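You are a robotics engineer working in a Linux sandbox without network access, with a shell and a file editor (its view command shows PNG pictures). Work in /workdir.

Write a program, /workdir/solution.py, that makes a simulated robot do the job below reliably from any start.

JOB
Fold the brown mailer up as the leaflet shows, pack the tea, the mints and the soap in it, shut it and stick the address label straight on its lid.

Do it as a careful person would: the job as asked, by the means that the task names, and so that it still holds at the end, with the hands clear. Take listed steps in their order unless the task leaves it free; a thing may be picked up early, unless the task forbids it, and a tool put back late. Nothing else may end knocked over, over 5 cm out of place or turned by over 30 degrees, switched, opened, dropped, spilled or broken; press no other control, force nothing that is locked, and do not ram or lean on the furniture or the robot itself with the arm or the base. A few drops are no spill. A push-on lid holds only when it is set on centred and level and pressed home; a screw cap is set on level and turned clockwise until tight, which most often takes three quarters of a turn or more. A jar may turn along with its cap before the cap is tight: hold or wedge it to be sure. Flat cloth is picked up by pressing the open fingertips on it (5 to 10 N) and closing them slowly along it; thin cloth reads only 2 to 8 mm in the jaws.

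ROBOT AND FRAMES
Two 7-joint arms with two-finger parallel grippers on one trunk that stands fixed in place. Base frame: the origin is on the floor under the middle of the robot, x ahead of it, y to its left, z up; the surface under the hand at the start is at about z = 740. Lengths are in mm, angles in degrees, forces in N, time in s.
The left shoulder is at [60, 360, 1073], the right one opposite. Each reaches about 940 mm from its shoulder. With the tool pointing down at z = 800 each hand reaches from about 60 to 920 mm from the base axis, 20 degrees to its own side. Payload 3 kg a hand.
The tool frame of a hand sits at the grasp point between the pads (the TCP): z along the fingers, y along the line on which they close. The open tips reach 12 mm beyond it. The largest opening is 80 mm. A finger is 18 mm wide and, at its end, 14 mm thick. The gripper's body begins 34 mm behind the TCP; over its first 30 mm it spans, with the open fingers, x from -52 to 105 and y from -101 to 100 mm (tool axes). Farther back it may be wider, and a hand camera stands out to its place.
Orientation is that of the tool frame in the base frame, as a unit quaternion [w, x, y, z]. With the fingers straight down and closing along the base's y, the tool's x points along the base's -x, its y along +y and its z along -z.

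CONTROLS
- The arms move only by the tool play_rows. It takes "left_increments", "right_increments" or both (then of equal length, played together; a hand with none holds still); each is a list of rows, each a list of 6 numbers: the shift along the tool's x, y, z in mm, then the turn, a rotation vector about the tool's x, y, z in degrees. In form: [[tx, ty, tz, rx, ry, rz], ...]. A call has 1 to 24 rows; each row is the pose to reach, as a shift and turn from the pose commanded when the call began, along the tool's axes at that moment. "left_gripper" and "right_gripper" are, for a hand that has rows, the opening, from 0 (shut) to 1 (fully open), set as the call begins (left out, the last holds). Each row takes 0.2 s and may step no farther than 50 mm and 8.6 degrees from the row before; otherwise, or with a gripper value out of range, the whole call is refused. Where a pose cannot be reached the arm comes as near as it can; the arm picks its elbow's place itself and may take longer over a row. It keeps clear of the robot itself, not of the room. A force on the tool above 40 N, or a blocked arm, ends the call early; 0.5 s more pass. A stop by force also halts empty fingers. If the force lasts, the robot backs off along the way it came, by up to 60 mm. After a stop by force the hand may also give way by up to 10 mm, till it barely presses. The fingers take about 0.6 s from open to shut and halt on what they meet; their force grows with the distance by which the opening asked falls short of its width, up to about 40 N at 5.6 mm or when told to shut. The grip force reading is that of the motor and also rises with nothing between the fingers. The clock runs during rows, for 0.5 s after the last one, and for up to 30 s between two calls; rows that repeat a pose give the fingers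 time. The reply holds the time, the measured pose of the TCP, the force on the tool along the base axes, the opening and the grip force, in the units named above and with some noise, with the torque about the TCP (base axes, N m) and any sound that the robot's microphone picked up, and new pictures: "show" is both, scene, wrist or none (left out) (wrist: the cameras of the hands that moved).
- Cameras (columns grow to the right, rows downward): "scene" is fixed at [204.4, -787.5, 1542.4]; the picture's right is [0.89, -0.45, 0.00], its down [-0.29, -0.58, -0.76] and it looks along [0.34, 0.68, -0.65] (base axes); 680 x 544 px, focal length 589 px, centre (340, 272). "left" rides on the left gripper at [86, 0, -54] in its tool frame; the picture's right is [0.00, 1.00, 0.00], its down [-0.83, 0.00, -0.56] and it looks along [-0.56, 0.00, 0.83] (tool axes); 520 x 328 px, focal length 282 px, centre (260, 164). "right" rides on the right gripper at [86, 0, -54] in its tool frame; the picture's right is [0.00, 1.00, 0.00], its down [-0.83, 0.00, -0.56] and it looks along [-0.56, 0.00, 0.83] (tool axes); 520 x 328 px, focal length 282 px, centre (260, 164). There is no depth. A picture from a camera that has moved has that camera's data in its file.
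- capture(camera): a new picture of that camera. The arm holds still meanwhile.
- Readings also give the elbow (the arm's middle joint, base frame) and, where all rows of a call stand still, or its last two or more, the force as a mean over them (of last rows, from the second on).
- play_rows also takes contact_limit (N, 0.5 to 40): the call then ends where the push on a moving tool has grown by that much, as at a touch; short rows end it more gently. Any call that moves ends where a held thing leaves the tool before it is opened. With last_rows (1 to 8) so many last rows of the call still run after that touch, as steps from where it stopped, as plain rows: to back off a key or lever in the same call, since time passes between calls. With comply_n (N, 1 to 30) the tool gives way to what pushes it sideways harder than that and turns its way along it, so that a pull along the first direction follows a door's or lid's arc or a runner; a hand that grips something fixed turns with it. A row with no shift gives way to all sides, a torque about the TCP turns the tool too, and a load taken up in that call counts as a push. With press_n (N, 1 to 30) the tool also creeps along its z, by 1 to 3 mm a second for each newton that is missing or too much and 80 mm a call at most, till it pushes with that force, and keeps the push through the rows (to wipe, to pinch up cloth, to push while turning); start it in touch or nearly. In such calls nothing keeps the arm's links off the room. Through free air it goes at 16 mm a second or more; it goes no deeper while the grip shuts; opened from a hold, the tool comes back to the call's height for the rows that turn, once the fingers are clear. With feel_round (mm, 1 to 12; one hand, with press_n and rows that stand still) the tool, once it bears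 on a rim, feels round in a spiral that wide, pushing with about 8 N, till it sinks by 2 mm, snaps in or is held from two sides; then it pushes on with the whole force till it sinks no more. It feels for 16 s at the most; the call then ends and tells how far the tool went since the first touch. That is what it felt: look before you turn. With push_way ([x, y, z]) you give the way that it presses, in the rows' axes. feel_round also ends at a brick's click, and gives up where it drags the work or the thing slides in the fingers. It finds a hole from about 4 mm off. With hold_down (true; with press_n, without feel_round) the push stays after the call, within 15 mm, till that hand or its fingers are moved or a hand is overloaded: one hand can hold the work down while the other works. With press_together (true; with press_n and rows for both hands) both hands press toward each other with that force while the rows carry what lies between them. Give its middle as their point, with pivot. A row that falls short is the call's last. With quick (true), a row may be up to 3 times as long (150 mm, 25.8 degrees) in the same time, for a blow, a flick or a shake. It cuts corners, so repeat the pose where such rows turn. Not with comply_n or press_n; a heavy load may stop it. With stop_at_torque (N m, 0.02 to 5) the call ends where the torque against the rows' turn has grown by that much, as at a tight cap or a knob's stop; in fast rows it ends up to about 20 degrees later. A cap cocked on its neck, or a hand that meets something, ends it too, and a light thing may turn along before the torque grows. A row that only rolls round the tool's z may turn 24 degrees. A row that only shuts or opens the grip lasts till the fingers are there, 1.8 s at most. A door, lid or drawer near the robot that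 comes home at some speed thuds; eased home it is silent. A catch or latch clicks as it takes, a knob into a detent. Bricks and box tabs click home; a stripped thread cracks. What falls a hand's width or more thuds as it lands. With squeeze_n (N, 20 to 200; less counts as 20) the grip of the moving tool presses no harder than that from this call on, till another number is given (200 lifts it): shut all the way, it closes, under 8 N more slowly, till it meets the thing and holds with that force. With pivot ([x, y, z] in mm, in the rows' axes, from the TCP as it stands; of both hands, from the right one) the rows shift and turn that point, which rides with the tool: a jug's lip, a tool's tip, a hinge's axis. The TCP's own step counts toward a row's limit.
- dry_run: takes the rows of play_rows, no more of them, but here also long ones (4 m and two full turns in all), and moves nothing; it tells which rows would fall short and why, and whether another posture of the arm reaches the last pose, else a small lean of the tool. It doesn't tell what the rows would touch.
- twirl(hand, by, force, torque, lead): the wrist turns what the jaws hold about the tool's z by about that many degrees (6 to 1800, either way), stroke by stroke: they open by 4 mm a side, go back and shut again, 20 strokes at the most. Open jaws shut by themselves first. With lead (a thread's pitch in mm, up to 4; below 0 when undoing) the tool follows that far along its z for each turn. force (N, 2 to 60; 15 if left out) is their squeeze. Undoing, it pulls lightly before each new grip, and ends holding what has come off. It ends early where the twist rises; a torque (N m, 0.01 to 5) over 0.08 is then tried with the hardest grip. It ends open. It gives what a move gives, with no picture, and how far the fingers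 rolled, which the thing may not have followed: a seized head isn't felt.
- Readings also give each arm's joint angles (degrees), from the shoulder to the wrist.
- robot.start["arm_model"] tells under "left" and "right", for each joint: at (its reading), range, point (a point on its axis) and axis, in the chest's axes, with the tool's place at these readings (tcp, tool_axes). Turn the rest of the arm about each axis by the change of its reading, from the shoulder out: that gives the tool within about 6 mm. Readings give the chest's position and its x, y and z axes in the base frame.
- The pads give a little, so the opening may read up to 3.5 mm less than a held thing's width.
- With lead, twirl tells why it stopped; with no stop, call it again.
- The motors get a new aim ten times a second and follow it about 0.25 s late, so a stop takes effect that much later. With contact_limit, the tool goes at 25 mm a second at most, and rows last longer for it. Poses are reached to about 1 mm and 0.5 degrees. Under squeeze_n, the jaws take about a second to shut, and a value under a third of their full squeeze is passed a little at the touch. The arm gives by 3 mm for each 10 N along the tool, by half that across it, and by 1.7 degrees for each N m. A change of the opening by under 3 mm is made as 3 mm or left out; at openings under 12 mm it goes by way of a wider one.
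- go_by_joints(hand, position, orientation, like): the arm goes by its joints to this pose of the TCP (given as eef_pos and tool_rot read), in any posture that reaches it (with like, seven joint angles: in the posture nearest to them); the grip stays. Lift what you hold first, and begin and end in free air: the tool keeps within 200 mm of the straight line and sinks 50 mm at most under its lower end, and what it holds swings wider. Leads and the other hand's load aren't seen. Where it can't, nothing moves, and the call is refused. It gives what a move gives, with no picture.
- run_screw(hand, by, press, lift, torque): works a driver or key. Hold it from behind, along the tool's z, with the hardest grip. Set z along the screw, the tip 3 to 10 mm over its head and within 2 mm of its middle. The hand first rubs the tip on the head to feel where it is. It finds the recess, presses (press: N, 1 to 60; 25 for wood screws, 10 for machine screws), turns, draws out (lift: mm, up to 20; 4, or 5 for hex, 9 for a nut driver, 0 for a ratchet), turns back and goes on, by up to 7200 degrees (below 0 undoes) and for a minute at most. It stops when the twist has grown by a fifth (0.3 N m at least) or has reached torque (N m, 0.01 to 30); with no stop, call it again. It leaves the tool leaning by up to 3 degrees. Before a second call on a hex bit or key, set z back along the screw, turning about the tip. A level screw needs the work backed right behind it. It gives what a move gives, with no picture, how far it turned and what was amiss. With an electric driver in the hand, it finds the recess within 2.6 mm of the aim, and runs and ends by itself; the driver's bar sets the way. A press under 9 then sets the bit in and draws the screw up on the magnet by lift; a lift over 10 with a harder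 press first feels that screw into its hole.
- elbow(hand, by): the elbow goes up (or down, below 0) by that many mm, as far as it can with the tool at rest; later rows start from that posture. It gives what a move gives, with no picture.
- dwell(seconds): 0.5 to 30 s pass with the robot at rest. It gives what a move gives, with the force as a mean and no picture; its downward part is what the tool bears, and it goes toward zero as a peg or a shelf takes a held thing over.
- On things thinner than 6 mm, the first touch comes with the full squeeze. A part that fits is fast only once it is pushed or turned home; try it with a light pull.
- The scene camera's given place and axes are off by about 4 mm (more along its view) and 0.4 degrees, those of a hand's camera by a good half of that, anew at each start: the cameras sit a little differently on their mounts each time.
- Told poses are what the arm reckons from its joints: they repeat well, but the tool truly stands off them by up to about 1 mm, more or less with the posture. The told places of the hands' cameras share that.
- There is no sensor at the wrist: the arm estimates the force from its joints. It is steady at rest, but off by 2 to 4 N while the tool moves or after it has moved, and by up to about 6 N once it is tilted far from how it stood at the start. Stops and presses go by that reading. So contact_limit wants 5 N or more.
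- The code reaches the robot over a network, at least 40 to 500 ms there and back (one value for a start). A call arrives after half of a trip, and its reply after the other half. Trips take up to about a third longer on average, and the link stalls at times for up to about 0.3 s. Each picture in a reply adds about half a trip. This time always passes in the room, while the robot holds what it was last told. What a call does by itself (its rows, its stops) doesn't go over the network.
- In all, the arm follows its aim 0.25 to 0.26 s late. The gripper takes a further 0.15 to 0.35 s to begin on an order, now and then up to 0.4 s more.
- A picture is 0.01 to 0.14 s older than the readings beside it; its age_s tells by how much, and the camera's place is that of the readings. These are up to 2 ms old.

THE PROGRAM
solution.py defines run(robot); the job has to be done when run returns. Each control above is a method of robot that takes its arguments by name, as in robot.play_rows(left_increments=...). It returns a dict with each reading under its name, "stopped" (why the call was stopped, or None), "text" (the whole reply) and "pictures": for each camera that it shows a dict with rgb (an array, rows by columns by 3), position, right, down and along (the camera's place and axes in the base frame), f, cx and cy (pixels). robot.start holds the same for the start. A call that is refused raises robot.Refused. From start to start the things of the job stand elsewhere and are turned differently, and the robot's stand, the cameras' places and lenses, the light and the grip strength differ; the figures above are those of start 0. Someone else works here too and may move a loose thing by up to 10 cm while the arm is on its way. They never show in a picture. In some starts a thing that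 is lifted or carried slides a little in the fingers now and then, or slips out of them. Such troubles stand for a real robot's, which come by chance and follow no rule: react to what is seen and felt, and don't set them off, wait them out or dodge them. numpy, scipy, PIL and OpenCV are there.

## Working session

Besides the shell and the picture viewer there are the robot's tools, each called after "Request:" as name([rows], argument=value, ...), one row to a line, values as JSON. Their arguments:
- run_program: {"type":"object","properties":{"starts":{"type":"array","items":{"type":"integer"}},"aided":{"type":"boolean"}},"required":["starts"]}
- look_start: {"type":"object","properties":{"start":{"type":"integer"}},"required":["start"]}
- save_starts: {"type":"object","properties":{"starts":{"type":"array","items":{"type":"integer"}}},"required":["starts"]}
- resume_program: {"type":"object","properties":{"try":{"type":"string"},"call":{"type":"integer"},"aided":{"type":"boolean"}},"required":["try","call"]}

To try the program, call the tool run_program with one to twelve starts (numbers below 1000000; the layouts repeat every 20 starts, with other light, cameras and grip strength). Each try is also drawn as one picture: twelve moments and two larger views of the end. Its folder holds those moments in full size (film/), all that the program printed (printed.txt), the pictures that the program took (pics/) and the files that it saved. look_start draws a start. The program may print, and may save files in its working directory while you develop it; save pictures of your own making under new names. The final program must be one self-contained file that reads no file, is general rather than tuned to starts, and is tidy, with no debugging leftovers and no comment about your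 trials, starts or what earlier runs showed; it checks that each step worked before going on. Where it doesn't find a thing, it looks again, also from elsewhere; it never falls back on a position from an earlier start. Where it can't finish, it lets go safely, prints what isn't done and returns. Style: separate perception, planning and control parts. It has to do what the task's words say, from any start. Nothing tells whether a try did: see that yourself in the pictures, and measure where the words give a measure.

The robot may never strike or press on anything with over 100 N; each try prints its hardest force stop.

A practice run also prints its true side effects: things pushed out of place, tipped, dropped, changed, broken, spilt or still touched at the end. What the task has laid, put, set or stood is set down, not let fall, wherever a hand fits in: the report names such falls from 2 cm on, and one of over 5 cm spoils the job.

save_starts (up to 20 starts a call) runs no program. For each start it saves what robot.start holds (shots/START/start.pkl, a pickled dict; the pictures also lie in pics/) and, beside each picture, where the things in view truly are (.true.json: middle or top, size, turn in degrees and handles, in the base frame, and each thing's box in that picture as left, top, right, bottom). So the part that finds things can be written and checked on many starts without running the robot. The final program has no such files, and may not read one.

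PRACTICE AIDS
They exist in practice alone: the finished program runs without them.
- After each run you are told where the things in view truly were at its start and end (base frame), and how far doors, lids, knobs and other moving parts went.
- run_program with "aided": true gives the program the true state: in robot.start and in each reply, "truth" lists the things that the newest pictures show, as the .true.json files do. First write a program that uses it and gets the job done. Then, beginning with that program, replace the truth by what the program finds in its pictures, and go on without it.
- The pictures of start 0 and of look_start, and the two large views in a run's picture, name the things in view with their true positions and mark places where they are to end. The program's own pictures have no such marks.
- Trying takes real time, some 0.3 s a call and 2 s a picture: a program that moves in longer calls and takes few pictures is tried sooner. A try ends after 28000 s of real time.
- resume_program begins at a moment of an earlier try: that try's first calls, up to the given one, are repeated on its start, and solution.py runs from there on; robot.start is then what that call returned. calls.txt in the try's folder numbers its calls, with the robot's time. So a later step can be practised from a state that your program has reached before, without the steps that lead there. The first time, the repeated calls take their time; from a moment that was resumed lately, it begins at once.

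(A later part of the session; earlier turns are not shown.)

Request:
run_program(starts=[40,41,42,44,46,49,50,52,54,59], aided=true)

```text
start 40: the program ran to its end; ended at 1214 s after 562 calls; force stops 0; side effects: none; picture: runs/077_start40/film.png
truly, at the start (base frame, mm): brown mailer middle [570.0, -114.0, 741.0], turned 62.0 degrees; tea middle [550.0, 219.0, 750.0], turned -29.0 degrees; brown mailer inside top [567.0, -113.0, 743.0], turned 62.0 degrees; mints middle [763.0, 155.0, 749.0], turned 26.0 degrees; soap middle [437.0, 246.0, 750.0], turned -168.0 degrees; address label middle [738.0, -449.0, 815.0], turned -69.0 degrees; brown mailer left wall top middle [490.0, -266.0, 741.0], turned to 0.0 degrees (shut 90.0, open 0.0); brown mailer left inner wall middle [473.0, -297.0, 741.0], turned to 0.0 degrees (shut 90.0, open 0.0); brown mailer left outer wall middle [507.0, -235.0, 741.0], turned to 0.0 degrees (shut 90.0, open 0.0); brown mailer right inner wall middle [667.0, 69.0, 741.0], turned to 0.0 degrees (shut 90.0, open 0.0); brown mailer left back ear middle [429.0, -184.0, 741.0], turned to 0.0 degrees (shut 90.0, open 0.0); brown mailer right wall top middle [651.0, 37.0, 741.0], turned to 0.0 degrees (shut 90.0, open 0.0); brown mailer left front ear middle [593.0, -270.0, 741.0], turned to -0.0 degrees (shut 90.0, open 0.0); brown mailer right back ear middle [548.0, 42.0, 741.0], turned to 0.0 degrees (shut 90.0, open 0.0); brown mailer right outer wall middle [634.0, 6.0, 741.0], turned to 0.0 degrees (shut 90.0, open 0.0); brown mailer left lid wing middle [351.0, -129.0, 741.0], turned to 0.0 degrees (shut 90.0, open 0.0)
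truly, at the end (base frame, mm): address label middle [496.0, -11.0, 806.0], turned -28.0 degrees
truly, parts that move: brown mailer left wall top turns from 90 (shut) to 0 (open) degrees: 0 at the start, 0 to 99.2 on the way, 79.8 at the end; brown mailer left inner wall turns from 90 (shut) to 0 (open) degrees: 0 at the start, 0 to 109.6 on the way, 99.5 at the end; brown mailer left outer wall turns from 90 (shut) to 0 (open) degrees: 0 at the start, 0 to 90.4 on the way, 89.7 at the end; brown mailer right inner wall turns from 90 (shut) to 0 (open) degrees: 0 at the start, 0 to 112.3 on the way, 91.1 at the end; brown mailer left back ear turns from 90 (shut) to 0 (open) degrees: 0 at the start, 0 to 169.1 on the way, 89.6 at the end; brown mailer right wall top turns from 90 (shut) to 0 (open) degrees: 0 at the start, 0 to 99.2 on the way, 88.3 at the end; brown mailer left front ear turns from 90 (shut) to 0 (open) degrees: -0 at the start, -0 to 168 on the way, 89.6 at the end; brown mailer right back ear turns from 90 (shut) to 0 (open) degrees: 0 at the start, 0 to 168 on the way, 89.6 at the end
raise the walls: the walls do not stand
raise the walls: the walls do not stand

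start 41: the program ran to its end; ended at 1103 s after 504 calls; force stops 0; side effects: none; picture: runs/077_start41/film.png
truly, at the start (base frame, mm): brown mailer middle [504.0, -2.0, 741.0], turned -73.0 degrees; tea middle [626.0, 408.0, 750.0], turned 169.0 degrees; brown mailer inside top [508.0, -1.0, 743.0], turned -73.0 degrees; mints middle [658.0, 310.0, 749.0], turned 65.0 degrees; soap middle [435.0, 302.0, 750.0], turned -126.0 degrees; address label middle [648.0, -229.0, 815.0], turned -85.0 degrees; brown mailer front wall middle [414.0, -30.0, 741.0], turned to 0.0 degrees (shut 90.0, open 0.0); brown mailer right outer wall middle [544.0, -132.0, 741.0], turned to 0.0 degrees (shut 90.0, open 0.0); brown mailer right front ear middle [453.0, -151.0, 741.0], turned to -0.0 degrees (shut 90.0, open 0.0); brown mailer back wall middle [594.0, 25.0, 741.0], turned to -0.0 degrees (shut 90.0, open 0.0); brown mailer right wall top middle [555.0, -166.0, 741.0], turned to 0.0 degrees (shut 90.0, open 0.0); brown mailer right back ear middle [630.0, -97.0, 741.0], turned to 0.0 degrees (shut 90.0, open 0.0); brown mailer right inner wall middle [565.0, -200.0, 741.0], turned to 0.0 degrees (shut 90.0, open 0.0); brown mailer left front ear middle [378.0, 92.0, 741.0], turned to -0.0 degrees (shut 90.0, open 0.0); brown mailer left outer wall middle [464.0, 128.0, 741.0], turned to 0.0 degrees (shut 90.0, open 0.0); brown mailer left back ear middle [555.0, 147.0, 741.0], turned to 0.0 degrees (shut 90.0, open 0.0)
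truly, at the end (base frame, mm): address label middle [456.0, 58.0, 806.0], turned 100.0 degrees; brown mailer left wall top middle [435.0, 177.0, 807.0], turned to 88.2 degrees (shut 90.0, open 0.0); brown mailer left outer wall middle [434.0, 180.0, 774.0], turned to 89.6 degrees (shut 90.0, open 0.0); brown mailer left lid wing middle [437.0, 169.0, 780.0], turned to 90.8 degrees (shut 90.0, open 0.0); brown mailer left inner wall middle [436.0, 173.0, 775.0], turned to 91.2 degrees (shut 90.0, open 0.0); label feeder middle [688.0, -226.0, 777.0], turned -85.0 degrees; brown mailer lid middle [453.0, 79.0, 804.0], turned to 91.5 degrees (shut 90.0, open 0.0)
truly, parts that move: brown mailer front wall turns from 90 (shut) to 0 (open) degrees: 0 at the start, -5.5 to 91.2 on the way, 89.4 at the end; brown mailer right outer wall turns from 90 (shut) to 0 (open) degrees: 0 at the start, 0 to 90.4 on the way, 89.6 at the end; brown mailer right front ear turns from 90 (shut) to 0 (open) degrees: -0 at the start, -0 to 167.5 on the way, 89.5 at the end; brown mailer back wall turns from 90 (shut) to 0 (open) degrees: -0 at the start, -0 to 91.2 on the way, 90.7 at the end; brown mailer right wall top turns from 90 (shut) to 0 (open) degrees: 0 at the start, 0 to 99.3 on the way, 87.5 at the end; brown mailer right back ear turns from 90 (shut) to 0 (open) degrees: 0 at the start, 0 to 169 on the way, 89.6 at the end; brown mailer right inner wall turns from 90 (shut) to 0 (open) degrees: 0 at the start, 0 to 109.6 on the way, 91.9 at the end; brown mailer left front ear turns from 90 (shut) to 0 (open) degrees: -0 at the start, -0 to 168.4 on the way, 89.5 at the end

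start 42: the program ran to its end; ended at 1440 s after 637 calls; force stops 1, the hardest at 40 N; side effects: none; picture: runs/077_start42/film.png
truly, at the start (base frame, mm): brown mailer middle [358.0, -54.0, 741.0], turned -98.0 degrees; tea middle [476.0, 350.0, 750.0], turned 134.0 degrees; brown mailer inside top [362.0, -54.0, 743.0], turned -98.0 degrees; mints middle [364.0, 424.0, 749.0], turned -14.0 degrees; soap middle [320.0, 245.0, 750.0], turned -113.0 degrees; address label middle [428.0, -394.0, 815.0], turned -99.0 degrees; brown mailer lid middle [543.0, -79.0, 741.0], turned to -0.0 degrees (shut 90.0, open 0.0); brown mailer tuck flap middle [631.0, -91.0, 741.0], turned to -0.0 degrees (shut 90.0, open 0.0); brown mailer back wall middle [451.0, -67.0, 741.0], turned to -0.0 degrees (shut 90.0, open 0.0); brown mailer right lid wing middle [528.0, -194.0, 741.0], turned to 0.0 degrees (shut 90.0, open 0.0); brown mailer left lid wing middle [559.0, 36.0, 741.0], turned to 0.0 degrees (shut 90.0, open 0.0); brown mailer right back ear middle [432.0, -193.0, 741.0], turned to 0.0 degrees (shut 90.0, open 0.0); leaflet middle [787.0, -12.0, 873.0], turned -89.0 degrees; brown mailer left back ear middle [467.0, 60.0, 741.0], turned to 0.0 degrees (shut 90.0, open 0.0); brown mailer left inner wall middle [386.0, 151.0, 741.0], turned to 0.0 degrees (shut 90.0, open 0.0); brown mailer left wall top middle [382.0, 117.0, 741.0], turned to 0.0 degrees (shut 90.0, open 0.0)
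truly, at the end (base frame, mm): brown mailer middle [439.0, 40.0, 741.0], turned 180.0 degrees; tea middle [698.0, 616.0, 750.0], turned -33.0 degrees; brown mailer inside top [439.0, 36.0, 743.0], turned 180.0 degrees; mints middle [331.0, 630.0, 749.0], turned -14.0 degrees; soap middle [618.0, 368.0, 750.0], turned -11.0 degrees; address label middle [428.0, -394.0, 815.0], turned -99.0 degrees; label feeder middle [468.0, -401.0, 777.0], turned -99.0 degrees; brown mailer tuck flap middle [439.0, -21.0, 955.0], turned to 0.3 degrees (shut 90.0, open 0.0); brown mailer lid middle [439.0, -22.0, 866.0], turned to -0.3 degrees (shut 90.0, open 0.0)
truly, parts that move: brown mailer lid turns from 90 (shut) to 0 (open) degrees: -0 at the start, -0.9 to 2.7 on the way, -0.3 at the end; brown mailer tuck flap turns from 90 (shut) to 0 (open) degrees: -0 at the start, -0 to 0.3 on the way, 0.3 at the end; brown mailer back wall turns from 90 (shut) to 0 (open) degrees: -0 at the start, -0 to 90.6 on the way, 90.3 at the end; brown mailer right lid wing turns from 90 (shut) to 0 (open) degrees: 0 at the start, 0 to 164.6 on the way, 89.3 at the end; brown mailer left lid wing turns from 90 (shut) to 0 (open) degrees: 0 at the start, 0 to 167.2 on the way, 90.4 at the end; brown mailer right back ear turns from 90 (shut) to 0 (open) degrees: 0 at the start, 0 to 167.5 on the way, 89.5 at the end; brown mailer left back ear turns from 90 (shut) to 0 (open) degrees: 0 at the start, 0 to 167.3 on the way, 89.5 at the end; brown mailer left inner wall turns from 90 (shut) to 0 (open) degrees: 0 at the start, 0 to 112.2 on the way, 90.8 at the end
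raise the walls: stopped (left hand): the held thing left the tool; the commanded pose is now the measured one
raise the walls: stopped in row 5 (left hand): the force on the tool passed its limit at 40 N (the readings are from after the stop); the commanded pose is now the measured one
pack the tea, mints, soap: it has slipped out of the jaws
pack the tea, mints, soap: the tea is not to be found
pack the tea, mints, soap: the tea is not to be found
not done: pack the tea, mints, soap
not done: shut the lid
not done: take the label
not done: lay the label on the lid
not done: press the label on

start 44: the program ran to its end; ended at 1271 s after 554 calls; force stops 0; side effects: none; picture: runs/077_start44/film.png
truly, at the start (base frame, mm): brown mailer middle [549.0, -10.0, 741.0], turned -137.0 degrees; tea middle [660.0, 342.0, 750.0], turned -41.0 degrees; brown mailer inside top [551.0, -13.0, 743.0], turned -137.0 degrees; mints middle [424.0, 374.0, 749.0], turned 11.0 degrees; soap middle [526.0, 270.0, 750.0], turned -29.0 degrees; address label middle [464.0, -291.0, 815.0], turned -110.0 degrees; brown mailer back wall middle [612.0, -80.0, 741.0], turned to -0.0 degrees (shut 90.0, open 0.0); brown mailer right back ear middle [517.0, -165.0, 741.0], turned to 0.0 degrees (shut 90.0, open 0.0); brown mailer right outer wall middle [448.0, -102.0, 741.0], turned to 0.0 degrees (shut 90.0, open 0.0); brown mailer lid middle [675.0, -148.0, 741.0], turned to -0.0 degrees (shut 90.0, open 0.0); brown mailer right lid wing middle [590.0, -227.0, 741.0], turned to 0.0 degrees (shut 90.0, open 0.0); brown mailer right wall top middle [422.0, -126.0, 741.0], turned to 0.0 degrees (shut 90.0, open 0.0); brown mailer front wall middle [485.0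, 59.0, 741.0], turned to 0.0 degrees (shut 90.0, open 0.0); brown mailer left back ear middle [705.0, 7.0, 741.0], turned to 0.0 degrees (shut 90.0, open 0.0); brown mailer right inner wall middle [396.0, -150.0, 741.0], turned to 0.0 degrees (shut 90.0, open 0.0); label feeder middle [502.0, -305.0, 777.0], turned -110.0 degrees
truly, at the end (base frame, mm): brown mailer middle [477.0, 73.0, 741.0], turned 162.0 degrees; address label middle [459.0, 77.0, 806.0], turned -18.0 degrees; label feeder middle [502.0, -305.0, 777.0], turned -110.0 degrees; brown mailer front wall middle [497.0, 132.0, 774.0], turned to 89.4 degrees (shut 90.0, open 0.0); brown mailer right wall top middle [382.0, 105.0, 807.0], turned to 89.3 degrees (shut 90.0, open 0.0); brown mailer lid middle [477.0, 72.0, 804.0], turned to 91.5 degrees (shut 90.0, open 0.0)
truly, parts that move: brown mailer back wall turns from 90 (shut) to 0 (open) degrees: -0 at the start, -0 to 91.2 on the way, 90.7 at the end; brown mailer right back ear turns from 90 (shut) to 0 (open) degrees: 0 at the start, 0 to 167.3 on the way, 89.6 at the end; brown mailer right outer wall turns from 90 (shut) to 0 (open) degrees: 0 at the start, 0 to 90.4 on the way, 89.6 at the end; brown mailer lid turns from 90 (shut) to 0 (open) degrees: -0 at the start, -2.1 to 91.5 on the way, 91.5 at the end; brown mailer right lid wing turns from 90 (shut) to 0 (open) degrees: 0 at the start, 0 to 165.3 on the way, 89.7 at the end; brown mailer right wall top turns from 90 (shut) to 0 (open) degrees: 0 at the start, 0 to 99.3 on the way, 89.3 at the end; brown mailer front wall turns from 90 (shut) to 0 (open) degrees: 0 at the start, -7 to 91.5 on the way, 89.4 at the end; brown mailer left back ear turns from 90 (shut) to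 0 (open) degrees: 0 at the start, 0 to 167.3 on the way, 89.6 at the end
fold 1 of the ears: the ear keeps slipping off the pad

start 46: the program ran to its end; ended at 1183 s after 549 calls; force stops 0; side effects: none; picture: runs/077_start46/film.png
truly, at the start (base frame, mm): brown mailer middle [440.0, 175.0, 741.0], turned -117.0 degrees; tea middle [715.0, 427.0, 750.0], turned -110.0 degrees; brown mailer inside top [444.0, 173.0, 743.0], turned -117.0 degrees; mints middle [533.0, 468.0, 749.0], turned 145.0 degrees; soap middle [406.0, 450.0, 750.0], turned 148.0 degrees; address label middle [603.0, -135.0, 815.0], turned -84.0 degrees; brown mailer right back ear middle [465.0, 19.0, 741.0], turned to 0.0 degrees (shut 90.0, open 0.0); brown mailer right lid wing middle [555.0, -14.0, 741.0], turned to 0.0 degrees (shut 90.0, open 0.0); brown mailer back wall middle [524.0, 132.0, 741.0], turned to -0.0 degrees (shut 90.0, open 0.0); brown mailer right outer wall middle [379.0, 53.0, 741.0], turned to 0.0 degrees (shut 90.0, open 0.0); brown mailer right wall top middle [362.0, 21.0, 741.0], turned to 0.0 degrees (shut 90.0, open 0.0); brown mailer lid middle [606.0, 90.0, 741.0], turned to -0.0 degrees (shut 90.0, open 0.0); brown mailer right inner wall middle [346.0, -10.0, 741.0], turned to 0.0 degrees (shut 90.0, open 0.0); brown mailer right front ear middle [300.0, 103.0, 741.0], turned to -0.0 degrees (shut 90.0, open 0.0); label feeder middle [644.0, -131.0, 777.0], turned -84.0 degrees; brown mailer tuck flap middle [686.0, 50.0, 741.0], turned to -0.0 degrees (shut 90.0, open 0.0)
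truly, at the end (base frame, mm): address label middle [562.0, 183.0, 806.0], turned 8.0 degrees; brown mailer back wall middle [533.0, 238.0, 774.0], turned to 90.7 degrees (shut 90.0, open 0.0); brown mailer lid middle [543.0, 178.0, 804.0], turned to 91.5 degrees (shut 90.0, open 0.0); brown mailer left wall top middle [444.0, 161.0, 807.0], turned to 87.3 degrees (shut 90.0, open 0.0); brown mailer right wall top middle [642.0, 194.0, 806.0], turned to 93.4 degrees (shut 90.0, open 0.0); brown mailer left lid wing middle [452.0, 163.0, 780.0], turned to 89.3 degrees (shut 90.0, open 0.0); brown mailer left inner wall middle [448.0, 162.0, 775.0], turned to 92.1 degrees (shut 90.0, open 0.0); brown mailer left outer wall middle [441.0, 160.0, 774.0], turned to 89.6 degrees (shut 90.0, open 0.0); brown mailer right inner wall middle [638.0, 194.0, 774.0], turned to 86.0 degrees (shut 90.0, open 0.0); brown mailer right outer wall middle [645.0, 195.0, 774.0], turned to 89.6 degrees (shut 90.0, open 0.0); brown mailer front wall middle [553.0, 117.0, 774.0], turned to 89.4 degrees (shut 90.0, open 0.0)
truly, parts that move: brown mailer right back ear turns from 90 (shut) to 0 (open) degrees: 0 at the start, 0 to 168.4 on the way, 89.6 at the end; brown mailer right lid wing turns from 90 (shut) to 0 (open) degrees: 0 at the start, 0 to 166.4 on the way, 89.5 at the end; brown mailer back wall turns from 90 (shut) to 0 (open) degrees: -0 at the start, -0.4 to 91.2 on the way, 90.7 at the end; brown mailer right outer wall turns from 90 (shut) to 0 (open) degrees: 0 at the start, 0 to 90.4 on the way, 89.6 at the end; brown mailer right wall top turns from 90 (shut) to 0 (open) degrees: 0 at the start, 0 to 99.4 on the way, 93.4 at the end; brown mailer lid turns from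 90 (shut) to 0 (open) degrees: -0 at the start, -0.6 to 91.5 on the way, 91.5 at the end; brown mailer right inner wall turns from 90 (shut) to 0 (open) degrees: 0 at the start, 0 to 106.4 on the way, 86 at the end; brown mailer right front ear turns from 90 (shut) to 0 (open) degrees: -0 at the start, -0 to 167.1 on the way, 89.5 at the end
fold 2 of the ears: stopped (left hand): the held thing left the tool; the commanded pose is now the measured one

start 49: the program ran to its end; ended at 1218 s after 574 calls; force stops 0; side effects: none; picture: runs/077_start49/film.png
truly, at the start (base frame, mm): brown mailer middle [424.0, -83.0, 741.0], turned -100.0 degrees; tea middle [649.0, 225.0, 750.0], turned 138.0 degrees; brown mailer inside top [428.0, -83.0, 743.0], turned -100.0 degrees; mints middle [349.0, 288.0, 749.0], turned -126.0 degrees; soap middle [568.0, 356.0, 750.0], turned -34.0 degrees; address label middle [539.0, -387.0, 815.0], turned -125.0 degrees; brown mailer back wall middle [517.0, -99.0, 741.0], turned to -0.0 degrees (shut 90.0, open 0.0); brown mailer right back ear middle [493.0, -224.0, 741.0], turned to 0.0 degrees (shut 90.0, open 0.0); brown mailer lid middle [607.0, -115.0, 741.0], turned to -0.0 degrees (shut 90.0, open 0.0); brown mailer right outer wall middle [400.0, -217.0, 741.0], turned to 0.0 degrees (shut 90.0, open 0.0); brown mailer right lid wing middle [588.0, -230.0, 741.0], turned to 0.0 degrees (shut 90.0, open 0.0); brown mailer right wall top middle [394.0, -252.0, 741.0], turned to 0.0 degrees (shut 90.0, open 0.0); brown mailer left back ear middle [537.0, 27.0, 741.0], turned to 0.0 degrees (shut 90.0, open 0.0); brown mailer right inner wall middle [388.0, -287.0, 741.0], turned to 0.0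 degrees (shut 90.0, open 0.0); brown mailer front wall middle [331.0, -67.0, 741.0], turned to 0.0 degrees (shut 90.0, open 0.0); brown mailer right front ear middle [310.0, -192.0, 741.0], turned to -0.0 degrees (shut 90.0, open 0.0)
truly, at the end (base frame, mm): address label middle [403.0, -11.0, 806.0], turned 5.0 degrees; label feeder middle [572.0, -411.0, 777.0], turned -125.0 degrees
truly, parts that move: brown mailer back wall turns from 90 (shut) to 0 (open) degrees: -0 at the start, -0 to 91.2 on the way, 90.7 at the end; brown mailer right back ear turns from 90 (shut) to 0 (open) degrees: 0 at the start, 0 to 167.7 on the way, 89.6 at the end; brown mailer lid turns from 90 (shut) to 0 (open) degrees: -0 at the start, -0.9 to 91.5 on the way, 91.5 at the end; brown mailer right outer wall turns from 90 (shut) to 0 (open) degrees: 0 at the start, 0 to 90.4 on the way, 89.6 at the end; brown mailer right lid wing turns from 90 (shut) to 0 (open) degrees: 0 at the start, 0 to 167.2 on the way, 89.9 at the end; brown mailer right wall top turns from 90 (shut) to 0 (open) degrees: 0 at the start, 0 to 99.3 on the way, 81.7 at the end; brown mailer left back ear turns from 90 (shut) to 0 (open) degrees: 0 at the start, 0 to 168 on the way, 89.6 at the end; brown mailer right inner wall turns from 90 (shut) to 0 (open) degrees: 0 at the start, 0 to 111.1 on the way, 97.6 at the end
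press the label on: the label does not show on the lid
press the label on: the label does not show on the lid
press the label on: the label does not show on the lid
not done: press the label on

start 50: the program ran to its end; ended at 1140 s after 596 calls; force stops 0; side effects: none; picture: runs/077_start50/film.png
truly, at the start (base frame, mm): brown mailer middle [345.0, 65.0, 741.0], turned -68.0 degrees; tea middle [357.0, 426.0, 750.0], turned 84.0 degrees; brown mailer inside top [348.0, 67.0, 743.0], turned -68.0 degrees; mints middle [606.0, 312.0, 749.0], turned -145.0 degrees; soap middle [491.0, 452.0, 750.0], turned 38.0 degrees; address label middle [453.0, -325.0, 815.0], turned -69.0 degrees; brown mailer right lid wing middle [562.0, 28.0, 741.0], turned to 0.0 degrees (shut 90.0, open 0.0); brown mailer right back ear middle [478.0, -18.0, 741.0], turned to 0.0 degrees (shut 90.0, open 0.0); leaflet middle [790.0, 157.0, 873.0], turned -100.0 degrees; brown mailer lid middle [517.0, 135.0, 741.0], turned to -0.0 degrees (shut 90.0, open 0.0); brown mailer tuck flap middle [600.0, 168.0, 741.0], turned to -0.0 degrees (shut 90.0, open 0.0); brown mailer back wall middle [432.0, 100.0, 741.0], turned to -0.0 degrees (shut 90.0, open 0.0); brown mailer left lid wing middle [474.0, 243.0, 741.0], turned to 0.0 degrees (shut 90.0, open 0.0); brown mailer right outer wall middle [396.0, -61.0, 741.0], turned to 0.0 degrees (shut 90.0, open 0.0); brown mailer right wall top middle [409.0, -94.0, 741.0], turned to 0.0 degrees (shut 90.0, open 0.0); brown mailer right inner wall middle [422.0, -127.0, 741.0], turned to 0.0 degrees (shut 90.0, open 0.0)
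truly, at the end (base frame, mm): address label middle [420.0, 166.0, 806.0], turned 10.0 degrees; label feeder middle [491.0, -311.0, 777.0], turned -69.0 degrees; brown mailer left wall top middle [539.0, 185.0, 807.0], turned to 88.4 degrees (shut 90.0, open 0.0); brown mailer front wall middle [429.0, 227.0, 774.0], turned to 89.4 degrees (shut 90.0, open 0.0); brown mailer lid middle [441.0, 166.0, 804.0], turned to 91.5 degrees (shut 90.0, open 0.0); brown mailer tuck flap middle [430.0, 224.0, 773.0], turned to 88.1 degrees (shut 90.0, open 0.0); brown mailer left lid wing middle [531.0, 183.0, 780.0], turned to 89.1 degrees (shut 90.0, open 0.0); brown mailer left inner wall middle [535.0, 184.0, 775.0], turned to 91.0 degrees (shut 90.0, open 0.0); brown mailer left outer wall middle [542.0, 186.0, 774.0], turned to 89.6 degrees (shut 90.0, open 0.0); brown mailer right wall top middle [342.0, 148.0, 807.0], turned to 88.6 degrees (shut 90.0, open 0.0); brown mailer right lid wing middle [350.0, 148.0, 780.0], turned to 89.4 degrees (shut 90.0, open 0.0); brown mailer right inner wall middle [346.0, 148.0, 775.0], turned to 90.8 degrees (shut 90.0, open 0.0)
truly, parts that move: brown mailer right lid wing turns from 90 (shut) to 0 (open) degrees: 0 at the start, 0 to 167.4 on the way, 89.4 at the end; brown mailer right back ear turns from 90 (shut) to 0 (open) degrees: 0 at the start, 0 to 168.5 on the way, 89.6 at the end; brown mailer lid turns from 90 (shut) to 0 (open) degrees: -0 at the start, -0.8 to 91.5 on the way, 91.5 at the end; brown mailer tuck flap turns from 90 (shut) to 0 (open) degrees: -0 at the start, -0 to 101.2 on the way, 88.1 at the end; brown mailer back wall turns from 90 (shut) to 0 (open) degrees: -0 at the start, -0 to 91.2 on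 the way, 90.7 at the end; brown mailer left lid wing turns from 90 (shut) to 0 (open) degrees: 0 at the start, 0 to 165.5 on the way, 89.1 at the end; brown mailer right outer wall turns from 90 (shut) to 0 (open) degrees: 0 at the start, 0 to 90.4 on the way, 89.6 at the end; brown mailer right wall top turns from 90 (shut) to 0 (open) degrees: 0 at the start, 0 to 99.5 on the way, 88.6 at the end

start 52: the program ran to its end; ended at 1500 s after 680 calls; force stops 0; side effects: none; picture: runs/077_start52/film.png
truly, at the start (base frame, mm): brown mailer middle [325.0, -59.0, 741.0], turned -81.0 degrees; tea middle [580.0, 210.0, 750.0], turned -77.0 degrees; brown mailer inside top [329.0, -58.0, 743.0], turned -81.0 degrees; mints middle [387.0, 187.0, 749.0], turned 115.0 degrees; soap middle [434.0, 363.0, 750.0], turned 31.0 degrees; address label middle [503.0, -346.0, 815.0], turned -124.0 degrees; label feeder middle [536.0, -369.0, 777.0], turned -124.0 degrees; brown mailer right lid wing middle [528.0, -145.0, 741.0], turned to 0.0 degrees (shut 90.0, open 0.0); brown mailer right back ear middle [436.0, -171.0, 741.0], turned to 0.0 degrees (shut 90.0, open 0.0); brown mailer left lid wing middle [492.0, 84.0, 741.0], turned to 0.0 degrees (shut 90.0, open 0.0); brown mailer tuck flap middle [597.0, -17.0, 741.0], turned to -0.0 degrees (shut 90.0, open 0.0); brown mailer lid middle [509.0, -31.0, 741.0], turned to -0.0 degrees (shut 90.0, open 0.0); brown mailer left back ear middle [397.0, 81.0, 741.0], turned to 0.0 degrees (shut 90.0, open 0.0); brown mailer right inner wall middle [356.0, -264.0, 741.0], turned to 0.0 degrees (shut 90.0, open 0.0); brown mailer right wall top middle [351.0, -229.0, 741.0], turned to 0.0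 degrees (shut 90.0, open 0.0); brown mailer right outer wall middle [346.0, -193.0, 741.0], turned to 0.0 degrees (shut 90.0, open 0.0)
truly, at the end (base frame, mm): address label middle [403.0, -14.0, 806.0], turned 1.0 degrees; label feeder middle [536.0, -369.0, 777.0], turned -125.0 degrees
truly, parts that move: brown mailer right lid wing turns from 90 (shut) to 0 (open) degrees: 0 at the start, 0 to 167 on the way, 90.4 at the end; brown mailer right back ear turns from 90 (shut) to 0 (open) degrees: 0 at the start, 0 to 168 on the way, 89.6 at the end; brown mailer left lid wing turns from 90 (shut) to 0 (open) degrees: 0 at the start, 0 to 165.9 on the way, 89.9 at the end; brown mailer tuck flap turns from 90 (shut) to 0 (open) degrees: -0 at the start, -0 to 101.6 on the way, 88.1 at the end; brown mailer lid turns from 90 (shut) to 0 (open) degrees: -0 at the start, -0.9 to 91.5 on the way, 91.5 at the end; brown mailer left back ear turns from 90 (shut) to 0 (open) degrees: 0 at the start, 0 to 168.2 on the way, 89.6 at the end; brown mailer right inner wall turns from 90 (shut) to 0 (open) degrees: 0 at the start, 0 to 109.5 on the way, 91.8 at the end; brown mailer right wall top turns from 90 (shut) to 0 (open) degrees: 0 at the start, 0 to 99.4 on the way, 87.5 at the end
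press the label on: the label does not show on the lid
press the label on: the label does not show on the lid
press the label on: the label does not show on the lid
not done: press the label on

start 54: the program ran to its end; ended at 1310 s after 583 calls; force stops 0; side effects: none; picture: runs/077_start54/film.png
truly, at the start (base frame, mm): brown mailer middle [410.0, -25.0, 741.0], turned -49.0 degrees; tea middle [355.0, 259.0, 750.0], turned 60.0 degrees; brown mailer inside top [413.0, -22.0, 743.0], turned -49.0 degrees; mints middle [601.0, 302.0, 749.0], turned 69.0 degrees; soap middle [342.0, 359.0, 750.0], turned -35.0 degrees; address label middle [574.0, -381.0, 815.0], turned -80.0 degrees; brown mailer tuck flap middle [619.0, 154.0, 741.0], turned to -0.0 degrees (shut 90.0, open 0.0); brown mailer left lid wing middle [477.0, 185.0, 741.0], turned to 0.0 degrees (shut 90.0, open 0.0); brown mailer right inner wall middle [545.0, -182.0, 741.0], turned to 0.0 degrees (shut 90.0, open 0.0); brown mailer right wall top middle [522.0, -155.0, 741.0], turned to 0.0 degrees (shut 90.0, open 0.0); leaflet middle [856.0, -84.0, 873.0], turned -89.0 degrees; brown mailer right back ear middle [563.0, -61.0, 741.0], turned to 0.0 degrees (shut 90.0, open 0.0); brown mailer right outer wall middle [498.0, -128.0, 741.0], turned to 0.0 degrees (shut 90.0, open 0.0); brown mailer lid middle [552.0, 97.0, 741.0], turned to -0.0 degrees (shut 90.0, open 0.0); label feeder middle [614.0, -374.0, 777.0], turned -80.0 degrees; brown mailer right lid wing middle [628.0, 9.0, 741.0], turned to 0.0 degrees (shut 90.0, open 0.0)
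truly, at the end (base frame, mm): address label middle [519.0, 106.0, 806.0], turned 0.0 degrees; label feeder middle [614.0, -374.0, 777.0], turned -80.0 degrees; brown mailer back wall middle [501.0, 165.0, 774.0], turned to 90.7 degrees (shut 90.0, open 0.0); brown mailer lid middle [501.0, 105.0, 804.0], turned to 91.5 degrees (shut 90.0, open 0.0); brown mailer left wall top middle [401.0, 104.0, 807.0], turned to 88.9 degrees (shut 90.0, open 0.0); brown mailer right wall top middle [602.0, 104.0, 807.0], turned to 80.3 degrees (shut 90.0, open 0.0)
truly, parts that move: brown mailer tuck flap turns from 90 (shut) to 0 (open) degrees: -0 at the start, -0 to 101.3 on the way, 88.1 at the end; brown mailer left lid wing turns from 90 (shut) to 0 (open) degrees: 0 at the start, 0 to 166.9 on the way, 90.2 at the end; brown mailer right inner wall turns from 90 (shut) to 0 (open) degrees: 0 at the start, 0 to 107.8 on the way, 98.9 at the end; brown mailer right wall top turns from 90 (shut) to 0 (open) degrees: 0 at the start, 0 to 99.3 on the way, 80.3 at the end; brown mailer right back ear turns from 90 (shut) to 0 (open) degrees: 0 at the start, 0 to 168 on the way, 89.6 at the end; brown mailer right outer wall turns from 90 (shut) to 0 (open) degrees: 0 at the start, 0 to 90.4 on the way, 89.7 at the end; brown mailer lid turns from 90 (shut) to 0 (open) degrees: -0 at the start, -0.7 to 91.5 on the way, 91.5 at the end; brown mailer right lid wing turns from 90 (shut) to 0 (open) degrees: 0 at the start, 0 to 167 on the way, 90.1 at the end

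start 59: the program ran to its end; ended at 1148 s after 540 calls; force stops 0; side effects: none; picture: runs/077_start59/film.png
truly, at the start (base frame, mm): brown mailer middle [535.0, -46.0, 741.0], turned -116.0 degrees; tea middle [669.0, 298.0, 750.0], turned -90.0 degrees; brown mailer inside top [539.0, -48.0, 743.0], turned -116.0 degrees; mints middle [578.0, 339.0, 749.0], turned -113.0 degrees; soap middle [475.0, 239.0, 750.0], turned 70.0 degrees; address label middle [499.0, -409.0, 815.0], turned -92.0 degrees; brown mailer left front ear middle [508.0, 109.0, 741.0], turned to -0.0 degrees (shut 90.0, open 0.0); brown mailer right lid wing middle [652.0, -233.0, 741.0], turned to 0.0 degrees (shut 90.0, open 0.0); brown mailer right back ear middle [562.0, -201.0, 741.0], turned to 0.0 degrees (shut 90.0, open 0.0); label feeder middle [540.0, -411.0, 777.0], turned -92.0 degrees; brown mailer lid middle [702.0, -128.0, 741.0], turned to -0.0 degrees (shut 90.0, open 0.0); brown mailer left inner wall middle [626.0, 140.0, 741.0], turned to 0.0 degrees (shut 90.0, open 0.0); brown mailer back wall middle [620.0, -87.0, 741.0], turned to -0.0 degrees (shut 90.0, open 0.0); brown mailer left wall top middle [611.0, 108.0, 741.0], turned to 0.0 degrees (shut 90.0, open 0.0); brown mailer right outer wall middle [475.0, -168.0, 741.0], turned to 0.0 degrees (shut 90.0, open 0.0); brown mailer right wall top middle [459.0, -200.0, 741.0], turned to 0.0 degrees (shut 90.0, open 0.0)
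truly, at the end (base frame, mm): address label middle [423.0, 20.0, 806.0], turned 2.0 degrees; label feeder middle [540.0, -411.0, 777.0], turned -92.0 degrees
truly, parts that move: brown mailer left front ear turns from 90 (shut) to 0 (open) degrees: -0 at the start, -0 to 167.5 on the way, 89.5 at the end; brown mailer right lid wing turns from 90 (shut) to 0 (open) degrees: 0 at the start, 0 to 167.5 on the way, 90.1 at the end; brown mailer right back ear turns from 90 (shut) to 0 (open) degrees: 0 at the start, 0 to 167.6 on the way, 89.6 at the end; brown mailer lid turns from 90 (shut) to 0 (open) degrees: -0 at the start, -0.8 to 91.5 on the way, 91.5 at the end; brown mailer left inner wall turns from 90 (shut) to 0 (open) degrees: 0 at the start, 0 to 106.3 on the way, 89.5 at the end; brown mailer back wall turns from 90 (shut) to 0 (open) degrees: -0 at the start, -0 to 91.2 on the way, 90.7 at the end; brown mailer left wall top turns from 90 (shut) to 0 (open) degrees: 0 at the start, 0 to 99.5 on the way, 89.8 at the end; brown mailer right outer wall turns from 90 (shut) to 0 (open) degrees: 0 at the start, 0 to 90.4 on the way, 89.7 at the end
pack the soap: stopped in row 4 (left hand): the held thing left the tool; the commanded pose is now the measured one
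take the label: the label has stayed on its feeder
```

```bash
cd /workdir; for r in runs/077_start*; do echo "-- $r"; grep -h "PRINT\|END\|Error" $r/log.txt | cut -c1-150; tail -8 $r/log.txt | grep "label\|lid\|tuck" | cut -c1-100; done
```

```text
-- runs/077_start40
PRINT raise the walls: the walls do not stand
PRINT raise the walls: the walls do not stand
END #560 t=1211 real=1985
    address label [496.0, -11.0, 806.0] -28.0 2 [804.0, 808.0]
-- runs/077_start41
END #502 t=1099 real=1739
    lid [453.0, 79.0, 804.0] 91.5
    address label [456.0, 58.0, 806.0] 100.0 2 [804.0, 808.0]
-- runs/077_start42
PRINT raise the walls: stopped (left hand): the held thing left the tool; the commanded pose is now the measured one
PRINT raise the walls: stopped in row 5 (left hand): the force on the tool passed its limit at 40 N (the readings are from after the stop); the comman
PRINT pack the tea, mints, soap: it has slipped out of the jaws
PRINT pack the tea, mints, soap: the tea is not to be found
PRINT pack the tea, mints, soap: the tea is not to be found
PRINT not done: pack the tea, mints, soap
PRINT not done: shut the lid
PRINT not done: take the label
PRINT not done: lay the label on the lid
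PRINT not done: press the label on
END #635 t=1434 real=2027
    lid [439.0, -22.0, 866.0] -0.3
    tuck flap [439.0, -21.0, 955.0] 0.3
    address label [428.0, -394.0, 815.0] -99.0 0 [814.0, 816.0]
-- runs/077_start44
PRINT fold 1 of the ears: the ear keeps slipping off the pad
END #552 t=1267 real=2015
    lid [477.0, 72.0, 804.0] 91.5
    tuck flap [496.0, 129.0, 773.0] 88.1
    address label [459.0, 77.0, 806.0] -18.0 2 [804.0, 808.0]
-- runs/077_start46
PRINT fold 2 of the ears: stopped (left hand): the held thing left the tool; the commanded pose is now the measured one
END #547 t=1180 real=1901
    lid [543.0, 178.0, 804.0] 91.5
    address label [562.0, 183.0, 806.0] 8.0 2 [804.0, 808.0]
-- runs/077_start49
PRINT press the label on: the label does not show on the lid
PRINT press the label on: the label does not show on the lid
PRINT press the label on: the label does not show on the lid
PRINT not done: press the label on
END #572 t=1213 real=1971
PRINT not done: press the label on
    address label [403.0, -11.0, 806.0] 5.0 2 [804.0, 808.0]
-- runs/077_start50
END #594 t=1137 real=1878
    lid [441.0, 166.0, 804.0] 91.5
    tuck flap [430.0, 224.0, 773.0] 88.1
    address label [420.0, 166.0, 806.0] 10.0 2 [804.0, 808.0]
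-- runs/077_start52
PRINT press the label on: the label does not show on the lid
PRINT press the label on: the label does not show on the lid
PRINT press the label on: the label does not show on the lid
PRINT not done: press the label on
END #678 t=1494 real=2289
PRINT not done: press the label on
    address label [403.0, -14.0, 806.0] 1.0 2 [804.0, 808.0]
-- runs/077_start54
END #581 t=1306 real=2034
    lid [501.0, 105.0, 804.0] 91.5
    address label [519.0, 106.0, 806.0] 0.0 2 [804.0, 808.0]
-- runs/077_start59
PRINT pack the soap: stopped in row 4 (left hand): the held thing left the tool; the commanded pose is now the measured one
PRINT take the label: the label has stayed on its feeder
END #538 t=1146 real=1825
  plan label l [ 441.5   44.7 -180.2] merit 25
    address label [423.0, 20.0, 806.0] 2.0 2 [804.0, 808.0]
```

```bash
cd /workdir; ./sec 077_start40 raise_walls 170; echo; ./sec 077_start42 "raise_walls|pack" 170
```

```text
--- 077_start40
== raise_walls #128 t=311
 plan 1 rlrl [600.4 -80.3 99.5] merit 14
 #147 square 0.94 0.6 87.7 [599.4 -80.2 99.2] back err [ 0.1 1.3 -0. ] yaw -0.8 fw=83/82.4 bw=88/87.3
 #151 square 0.78 2.7 88.4 [600.6 -77.4 99.7] back err [ 0.7 3.6 -0. ] yaw -0.3 fw=87/86.7 bw=88/87.0
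PRINT raise the walls: the walls do not stand
 #158 look [596.9 -82.3 99.1] back err [-0.2 0.1 -0.7] yaw 0.1 fw=50/49.2 bw=43/?
== raise_walls #158 t=376
 plan 1 rlrl [596.9 -82.3 99.1] merit 14
 #177 square 0.75 0.6 79.6 [578.3 -86.1 98.7] back err [-0.5 1.3 -0. ] yaw -0.3 fw=92/92.2 bw=80/79.5
 #181 square 0.78 2.8 88.4 [580.1 -80.5 99.7] back err [ 1.1 5.5 -0. ] yaw 0.7 fw=93/89.7 bw=88/87.2
PRINT raise the walls: the walls do not stand
 #188 look [571.4 -87.6 98.9] back err [-0.5 0.8 0.1] yaw -0.1 fw=53/52.8 bw=44/?
== raise_walls #188 t=448
 plan 1 rlrl [571.4 -87.6 98.9] merit 8
 #207 square 0.84 0.7 80.8 [558.3 -90.2 99. ] back err [0.2 0.7 0.2] yaw 0.0 fw=93/92.2 bw=81/80.7
 #212 square 0.76 1.6 88.0 [560.5 -88.5 100. ] back err [ 1.1 1.2 -0. ] yaw 1.0 fw=90/89.5 bw=88/86.8
 #215 square 0.74 1.3 88.9 [560.5 -87.8 100. ] back err [ 1.1 1.7 -1. ] yaw 1.0 fw=89/88.5 bw=89/87.5
 #227 square 0.98 1.4 87.2 [560. -90.7 99.3] back err [ 0.3 -1.2 -0.1] yaw 0.3 fw=82/92.0 bw=87/85.8 row=2/?
 #230 square 0.97 1.3 88.4 [560.1 -90.8 99.4] back err [ 1.1 -0.5 -0. ] yaw 0.4 fw=81/90.7 bw=88/87.1 row=2/?
 #236 stopped in row 2 (left hand): the held thing left the tool
 #248 heard: click, click
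 #257 look [561.1 -90.9 98.3] back err [0.3 0.2 0. ] yaw -0.7 

--- 077_start42
== raise_walls #160 t=357
 #171 go_by_joints heard: thud / stopped (left hand): the held thing left the tool
PRINT raise the walls: stopped (left hand): the held thing left the tool
 #177 look [ 440.8 -1.1 -150.4] base err [-0.2 -1.1 0.5] yaw -0.4 
== raise_walls #177 t=402
 #199 look [ 440.9 -1.2 -150.4] base err [-0.1 -1.2 0.5] yaw -0.4 
 #209 stopped in row 5 (left hand):  40 N 
PRINT raise the walls: stopped in row 5 (left hand):  40 N 
 #212 go_by_joints heard: thud / stopped (left hand): the held thing left the tool
 #215 look [ 440.7 -1. -150.4] base err [-0.3 -1. 0.5] yaw -0.4 
== raise_walls #215 t=494
 slide #215 right merit 25 [ 440.7 -1. -150.4] -> [ 320. 200. -110.]
 #230 look [ 318.6 199.3 -110.2] base err [-0.4 -0.7 0.5] yaw -0.2 
 plan 1 lrlr [ 318.6 199.3 -110.2] merit 10
 #247 square 0.93 0.5 76.9 [ 319.4 199. -109.6] back err [-0.9 -1. -3.6] yaw -0.6 fw=85/87.4 bw=77/74.7
 #251 square 0.91 1.0 87.6 [ 318.9 199.6 -109.1] back err [-0.4 -0.7 -0.1] yaw -0.1 fw=86/86.5 bw=88/87.3
 #254 square 0.91 1.5 87.7 [ 318.2 197.9 -109.1] back err [-1. -2.5 -0. ] yaw -0.1 fw=88/87.8 bw=88/87.4
 #263 square 0.98 1.0 87.7 [ 320.5 198.9 -109.6] back err [ 0.1 -0.9 -0.1] yaw -0.6 fw=90/89.1 bw=88/88.4 row=1/?
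 #276 heard: click, click
 #284 look [ 316.6 201. -109.1] back err [-2.3 0.9 0. ] yaw -0.1 
== pack_item #422 t=981
 plan soap l [411.9 20.5 -89.8] merit 23
PRINT pack the tea, mints, soap: it has slipped out of the jaws
 #434 look [411.4 20.5 -89.3] base err [-0.6 -0.5 0.5] yaw 0.7 rwt=80/88.4 lwt=80/89.7 liw=100/89.7
== pack_item #434 t=1008
 slide #434 left merit 7 [411.4 20.5 -89.3] -> [ 440. 40. -180.]
 #447 look [ 437.9 39.4 -180.4] base err [-1.1 -0.6 0.5] yaw -0.4 
 plan lid rl [ 437.9 39.4 -180.4] merit 12
 plan tea l [ 437.9 39.4 -180.4] merit 25
PRINT pack the tea, mints, soap: the tea is not to be found
 #541 look [ 437.8 37.7 -180.2] base err [-1.2 -2.3 0.5] yaw -0.2 
== pack_item #541 t=1249
 plan lid rl [ 437.8 37.7 -180.2] merit 13
 plan tea l [ 437.8 37.7 -180.2] merit 25
PRINT pack the tea, mints, soap: the tea is not to be found
 #635 look [ 437.9 39.1 -180.2] base err [-1.1 -0.9 0.5] yaw -0.2 
PRINT not done: pack the tea, mints, soap
PRINT not done: shut the lid
PRINT not done: take the label
PRINT not done: lay the label on the lid
PRINT not done: press the label on
END #635 t=1434
 brown mailer [439.0, 40.0, 741.0] 180.0 0 [740.0, 743.0]
 inside 180.0
 lid [439.0, -22.0, 866.0] -0.3
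 tuck flap [439.0, -21.0, 955.0] 0.3
 address label [428.0, -394.0, 815.0] -99.0 0 [814.0, 816.0]
 tea [698.0, 616.0, 750.0] -33.0 0 [740.0, 761.0]
 mints [331.0, 630.0, 749.0] -14.0 0 [740.0, 758.0]
 soap [618.0, 368.0, 750.0] -11.0 0 [740.0, 761.0]
```

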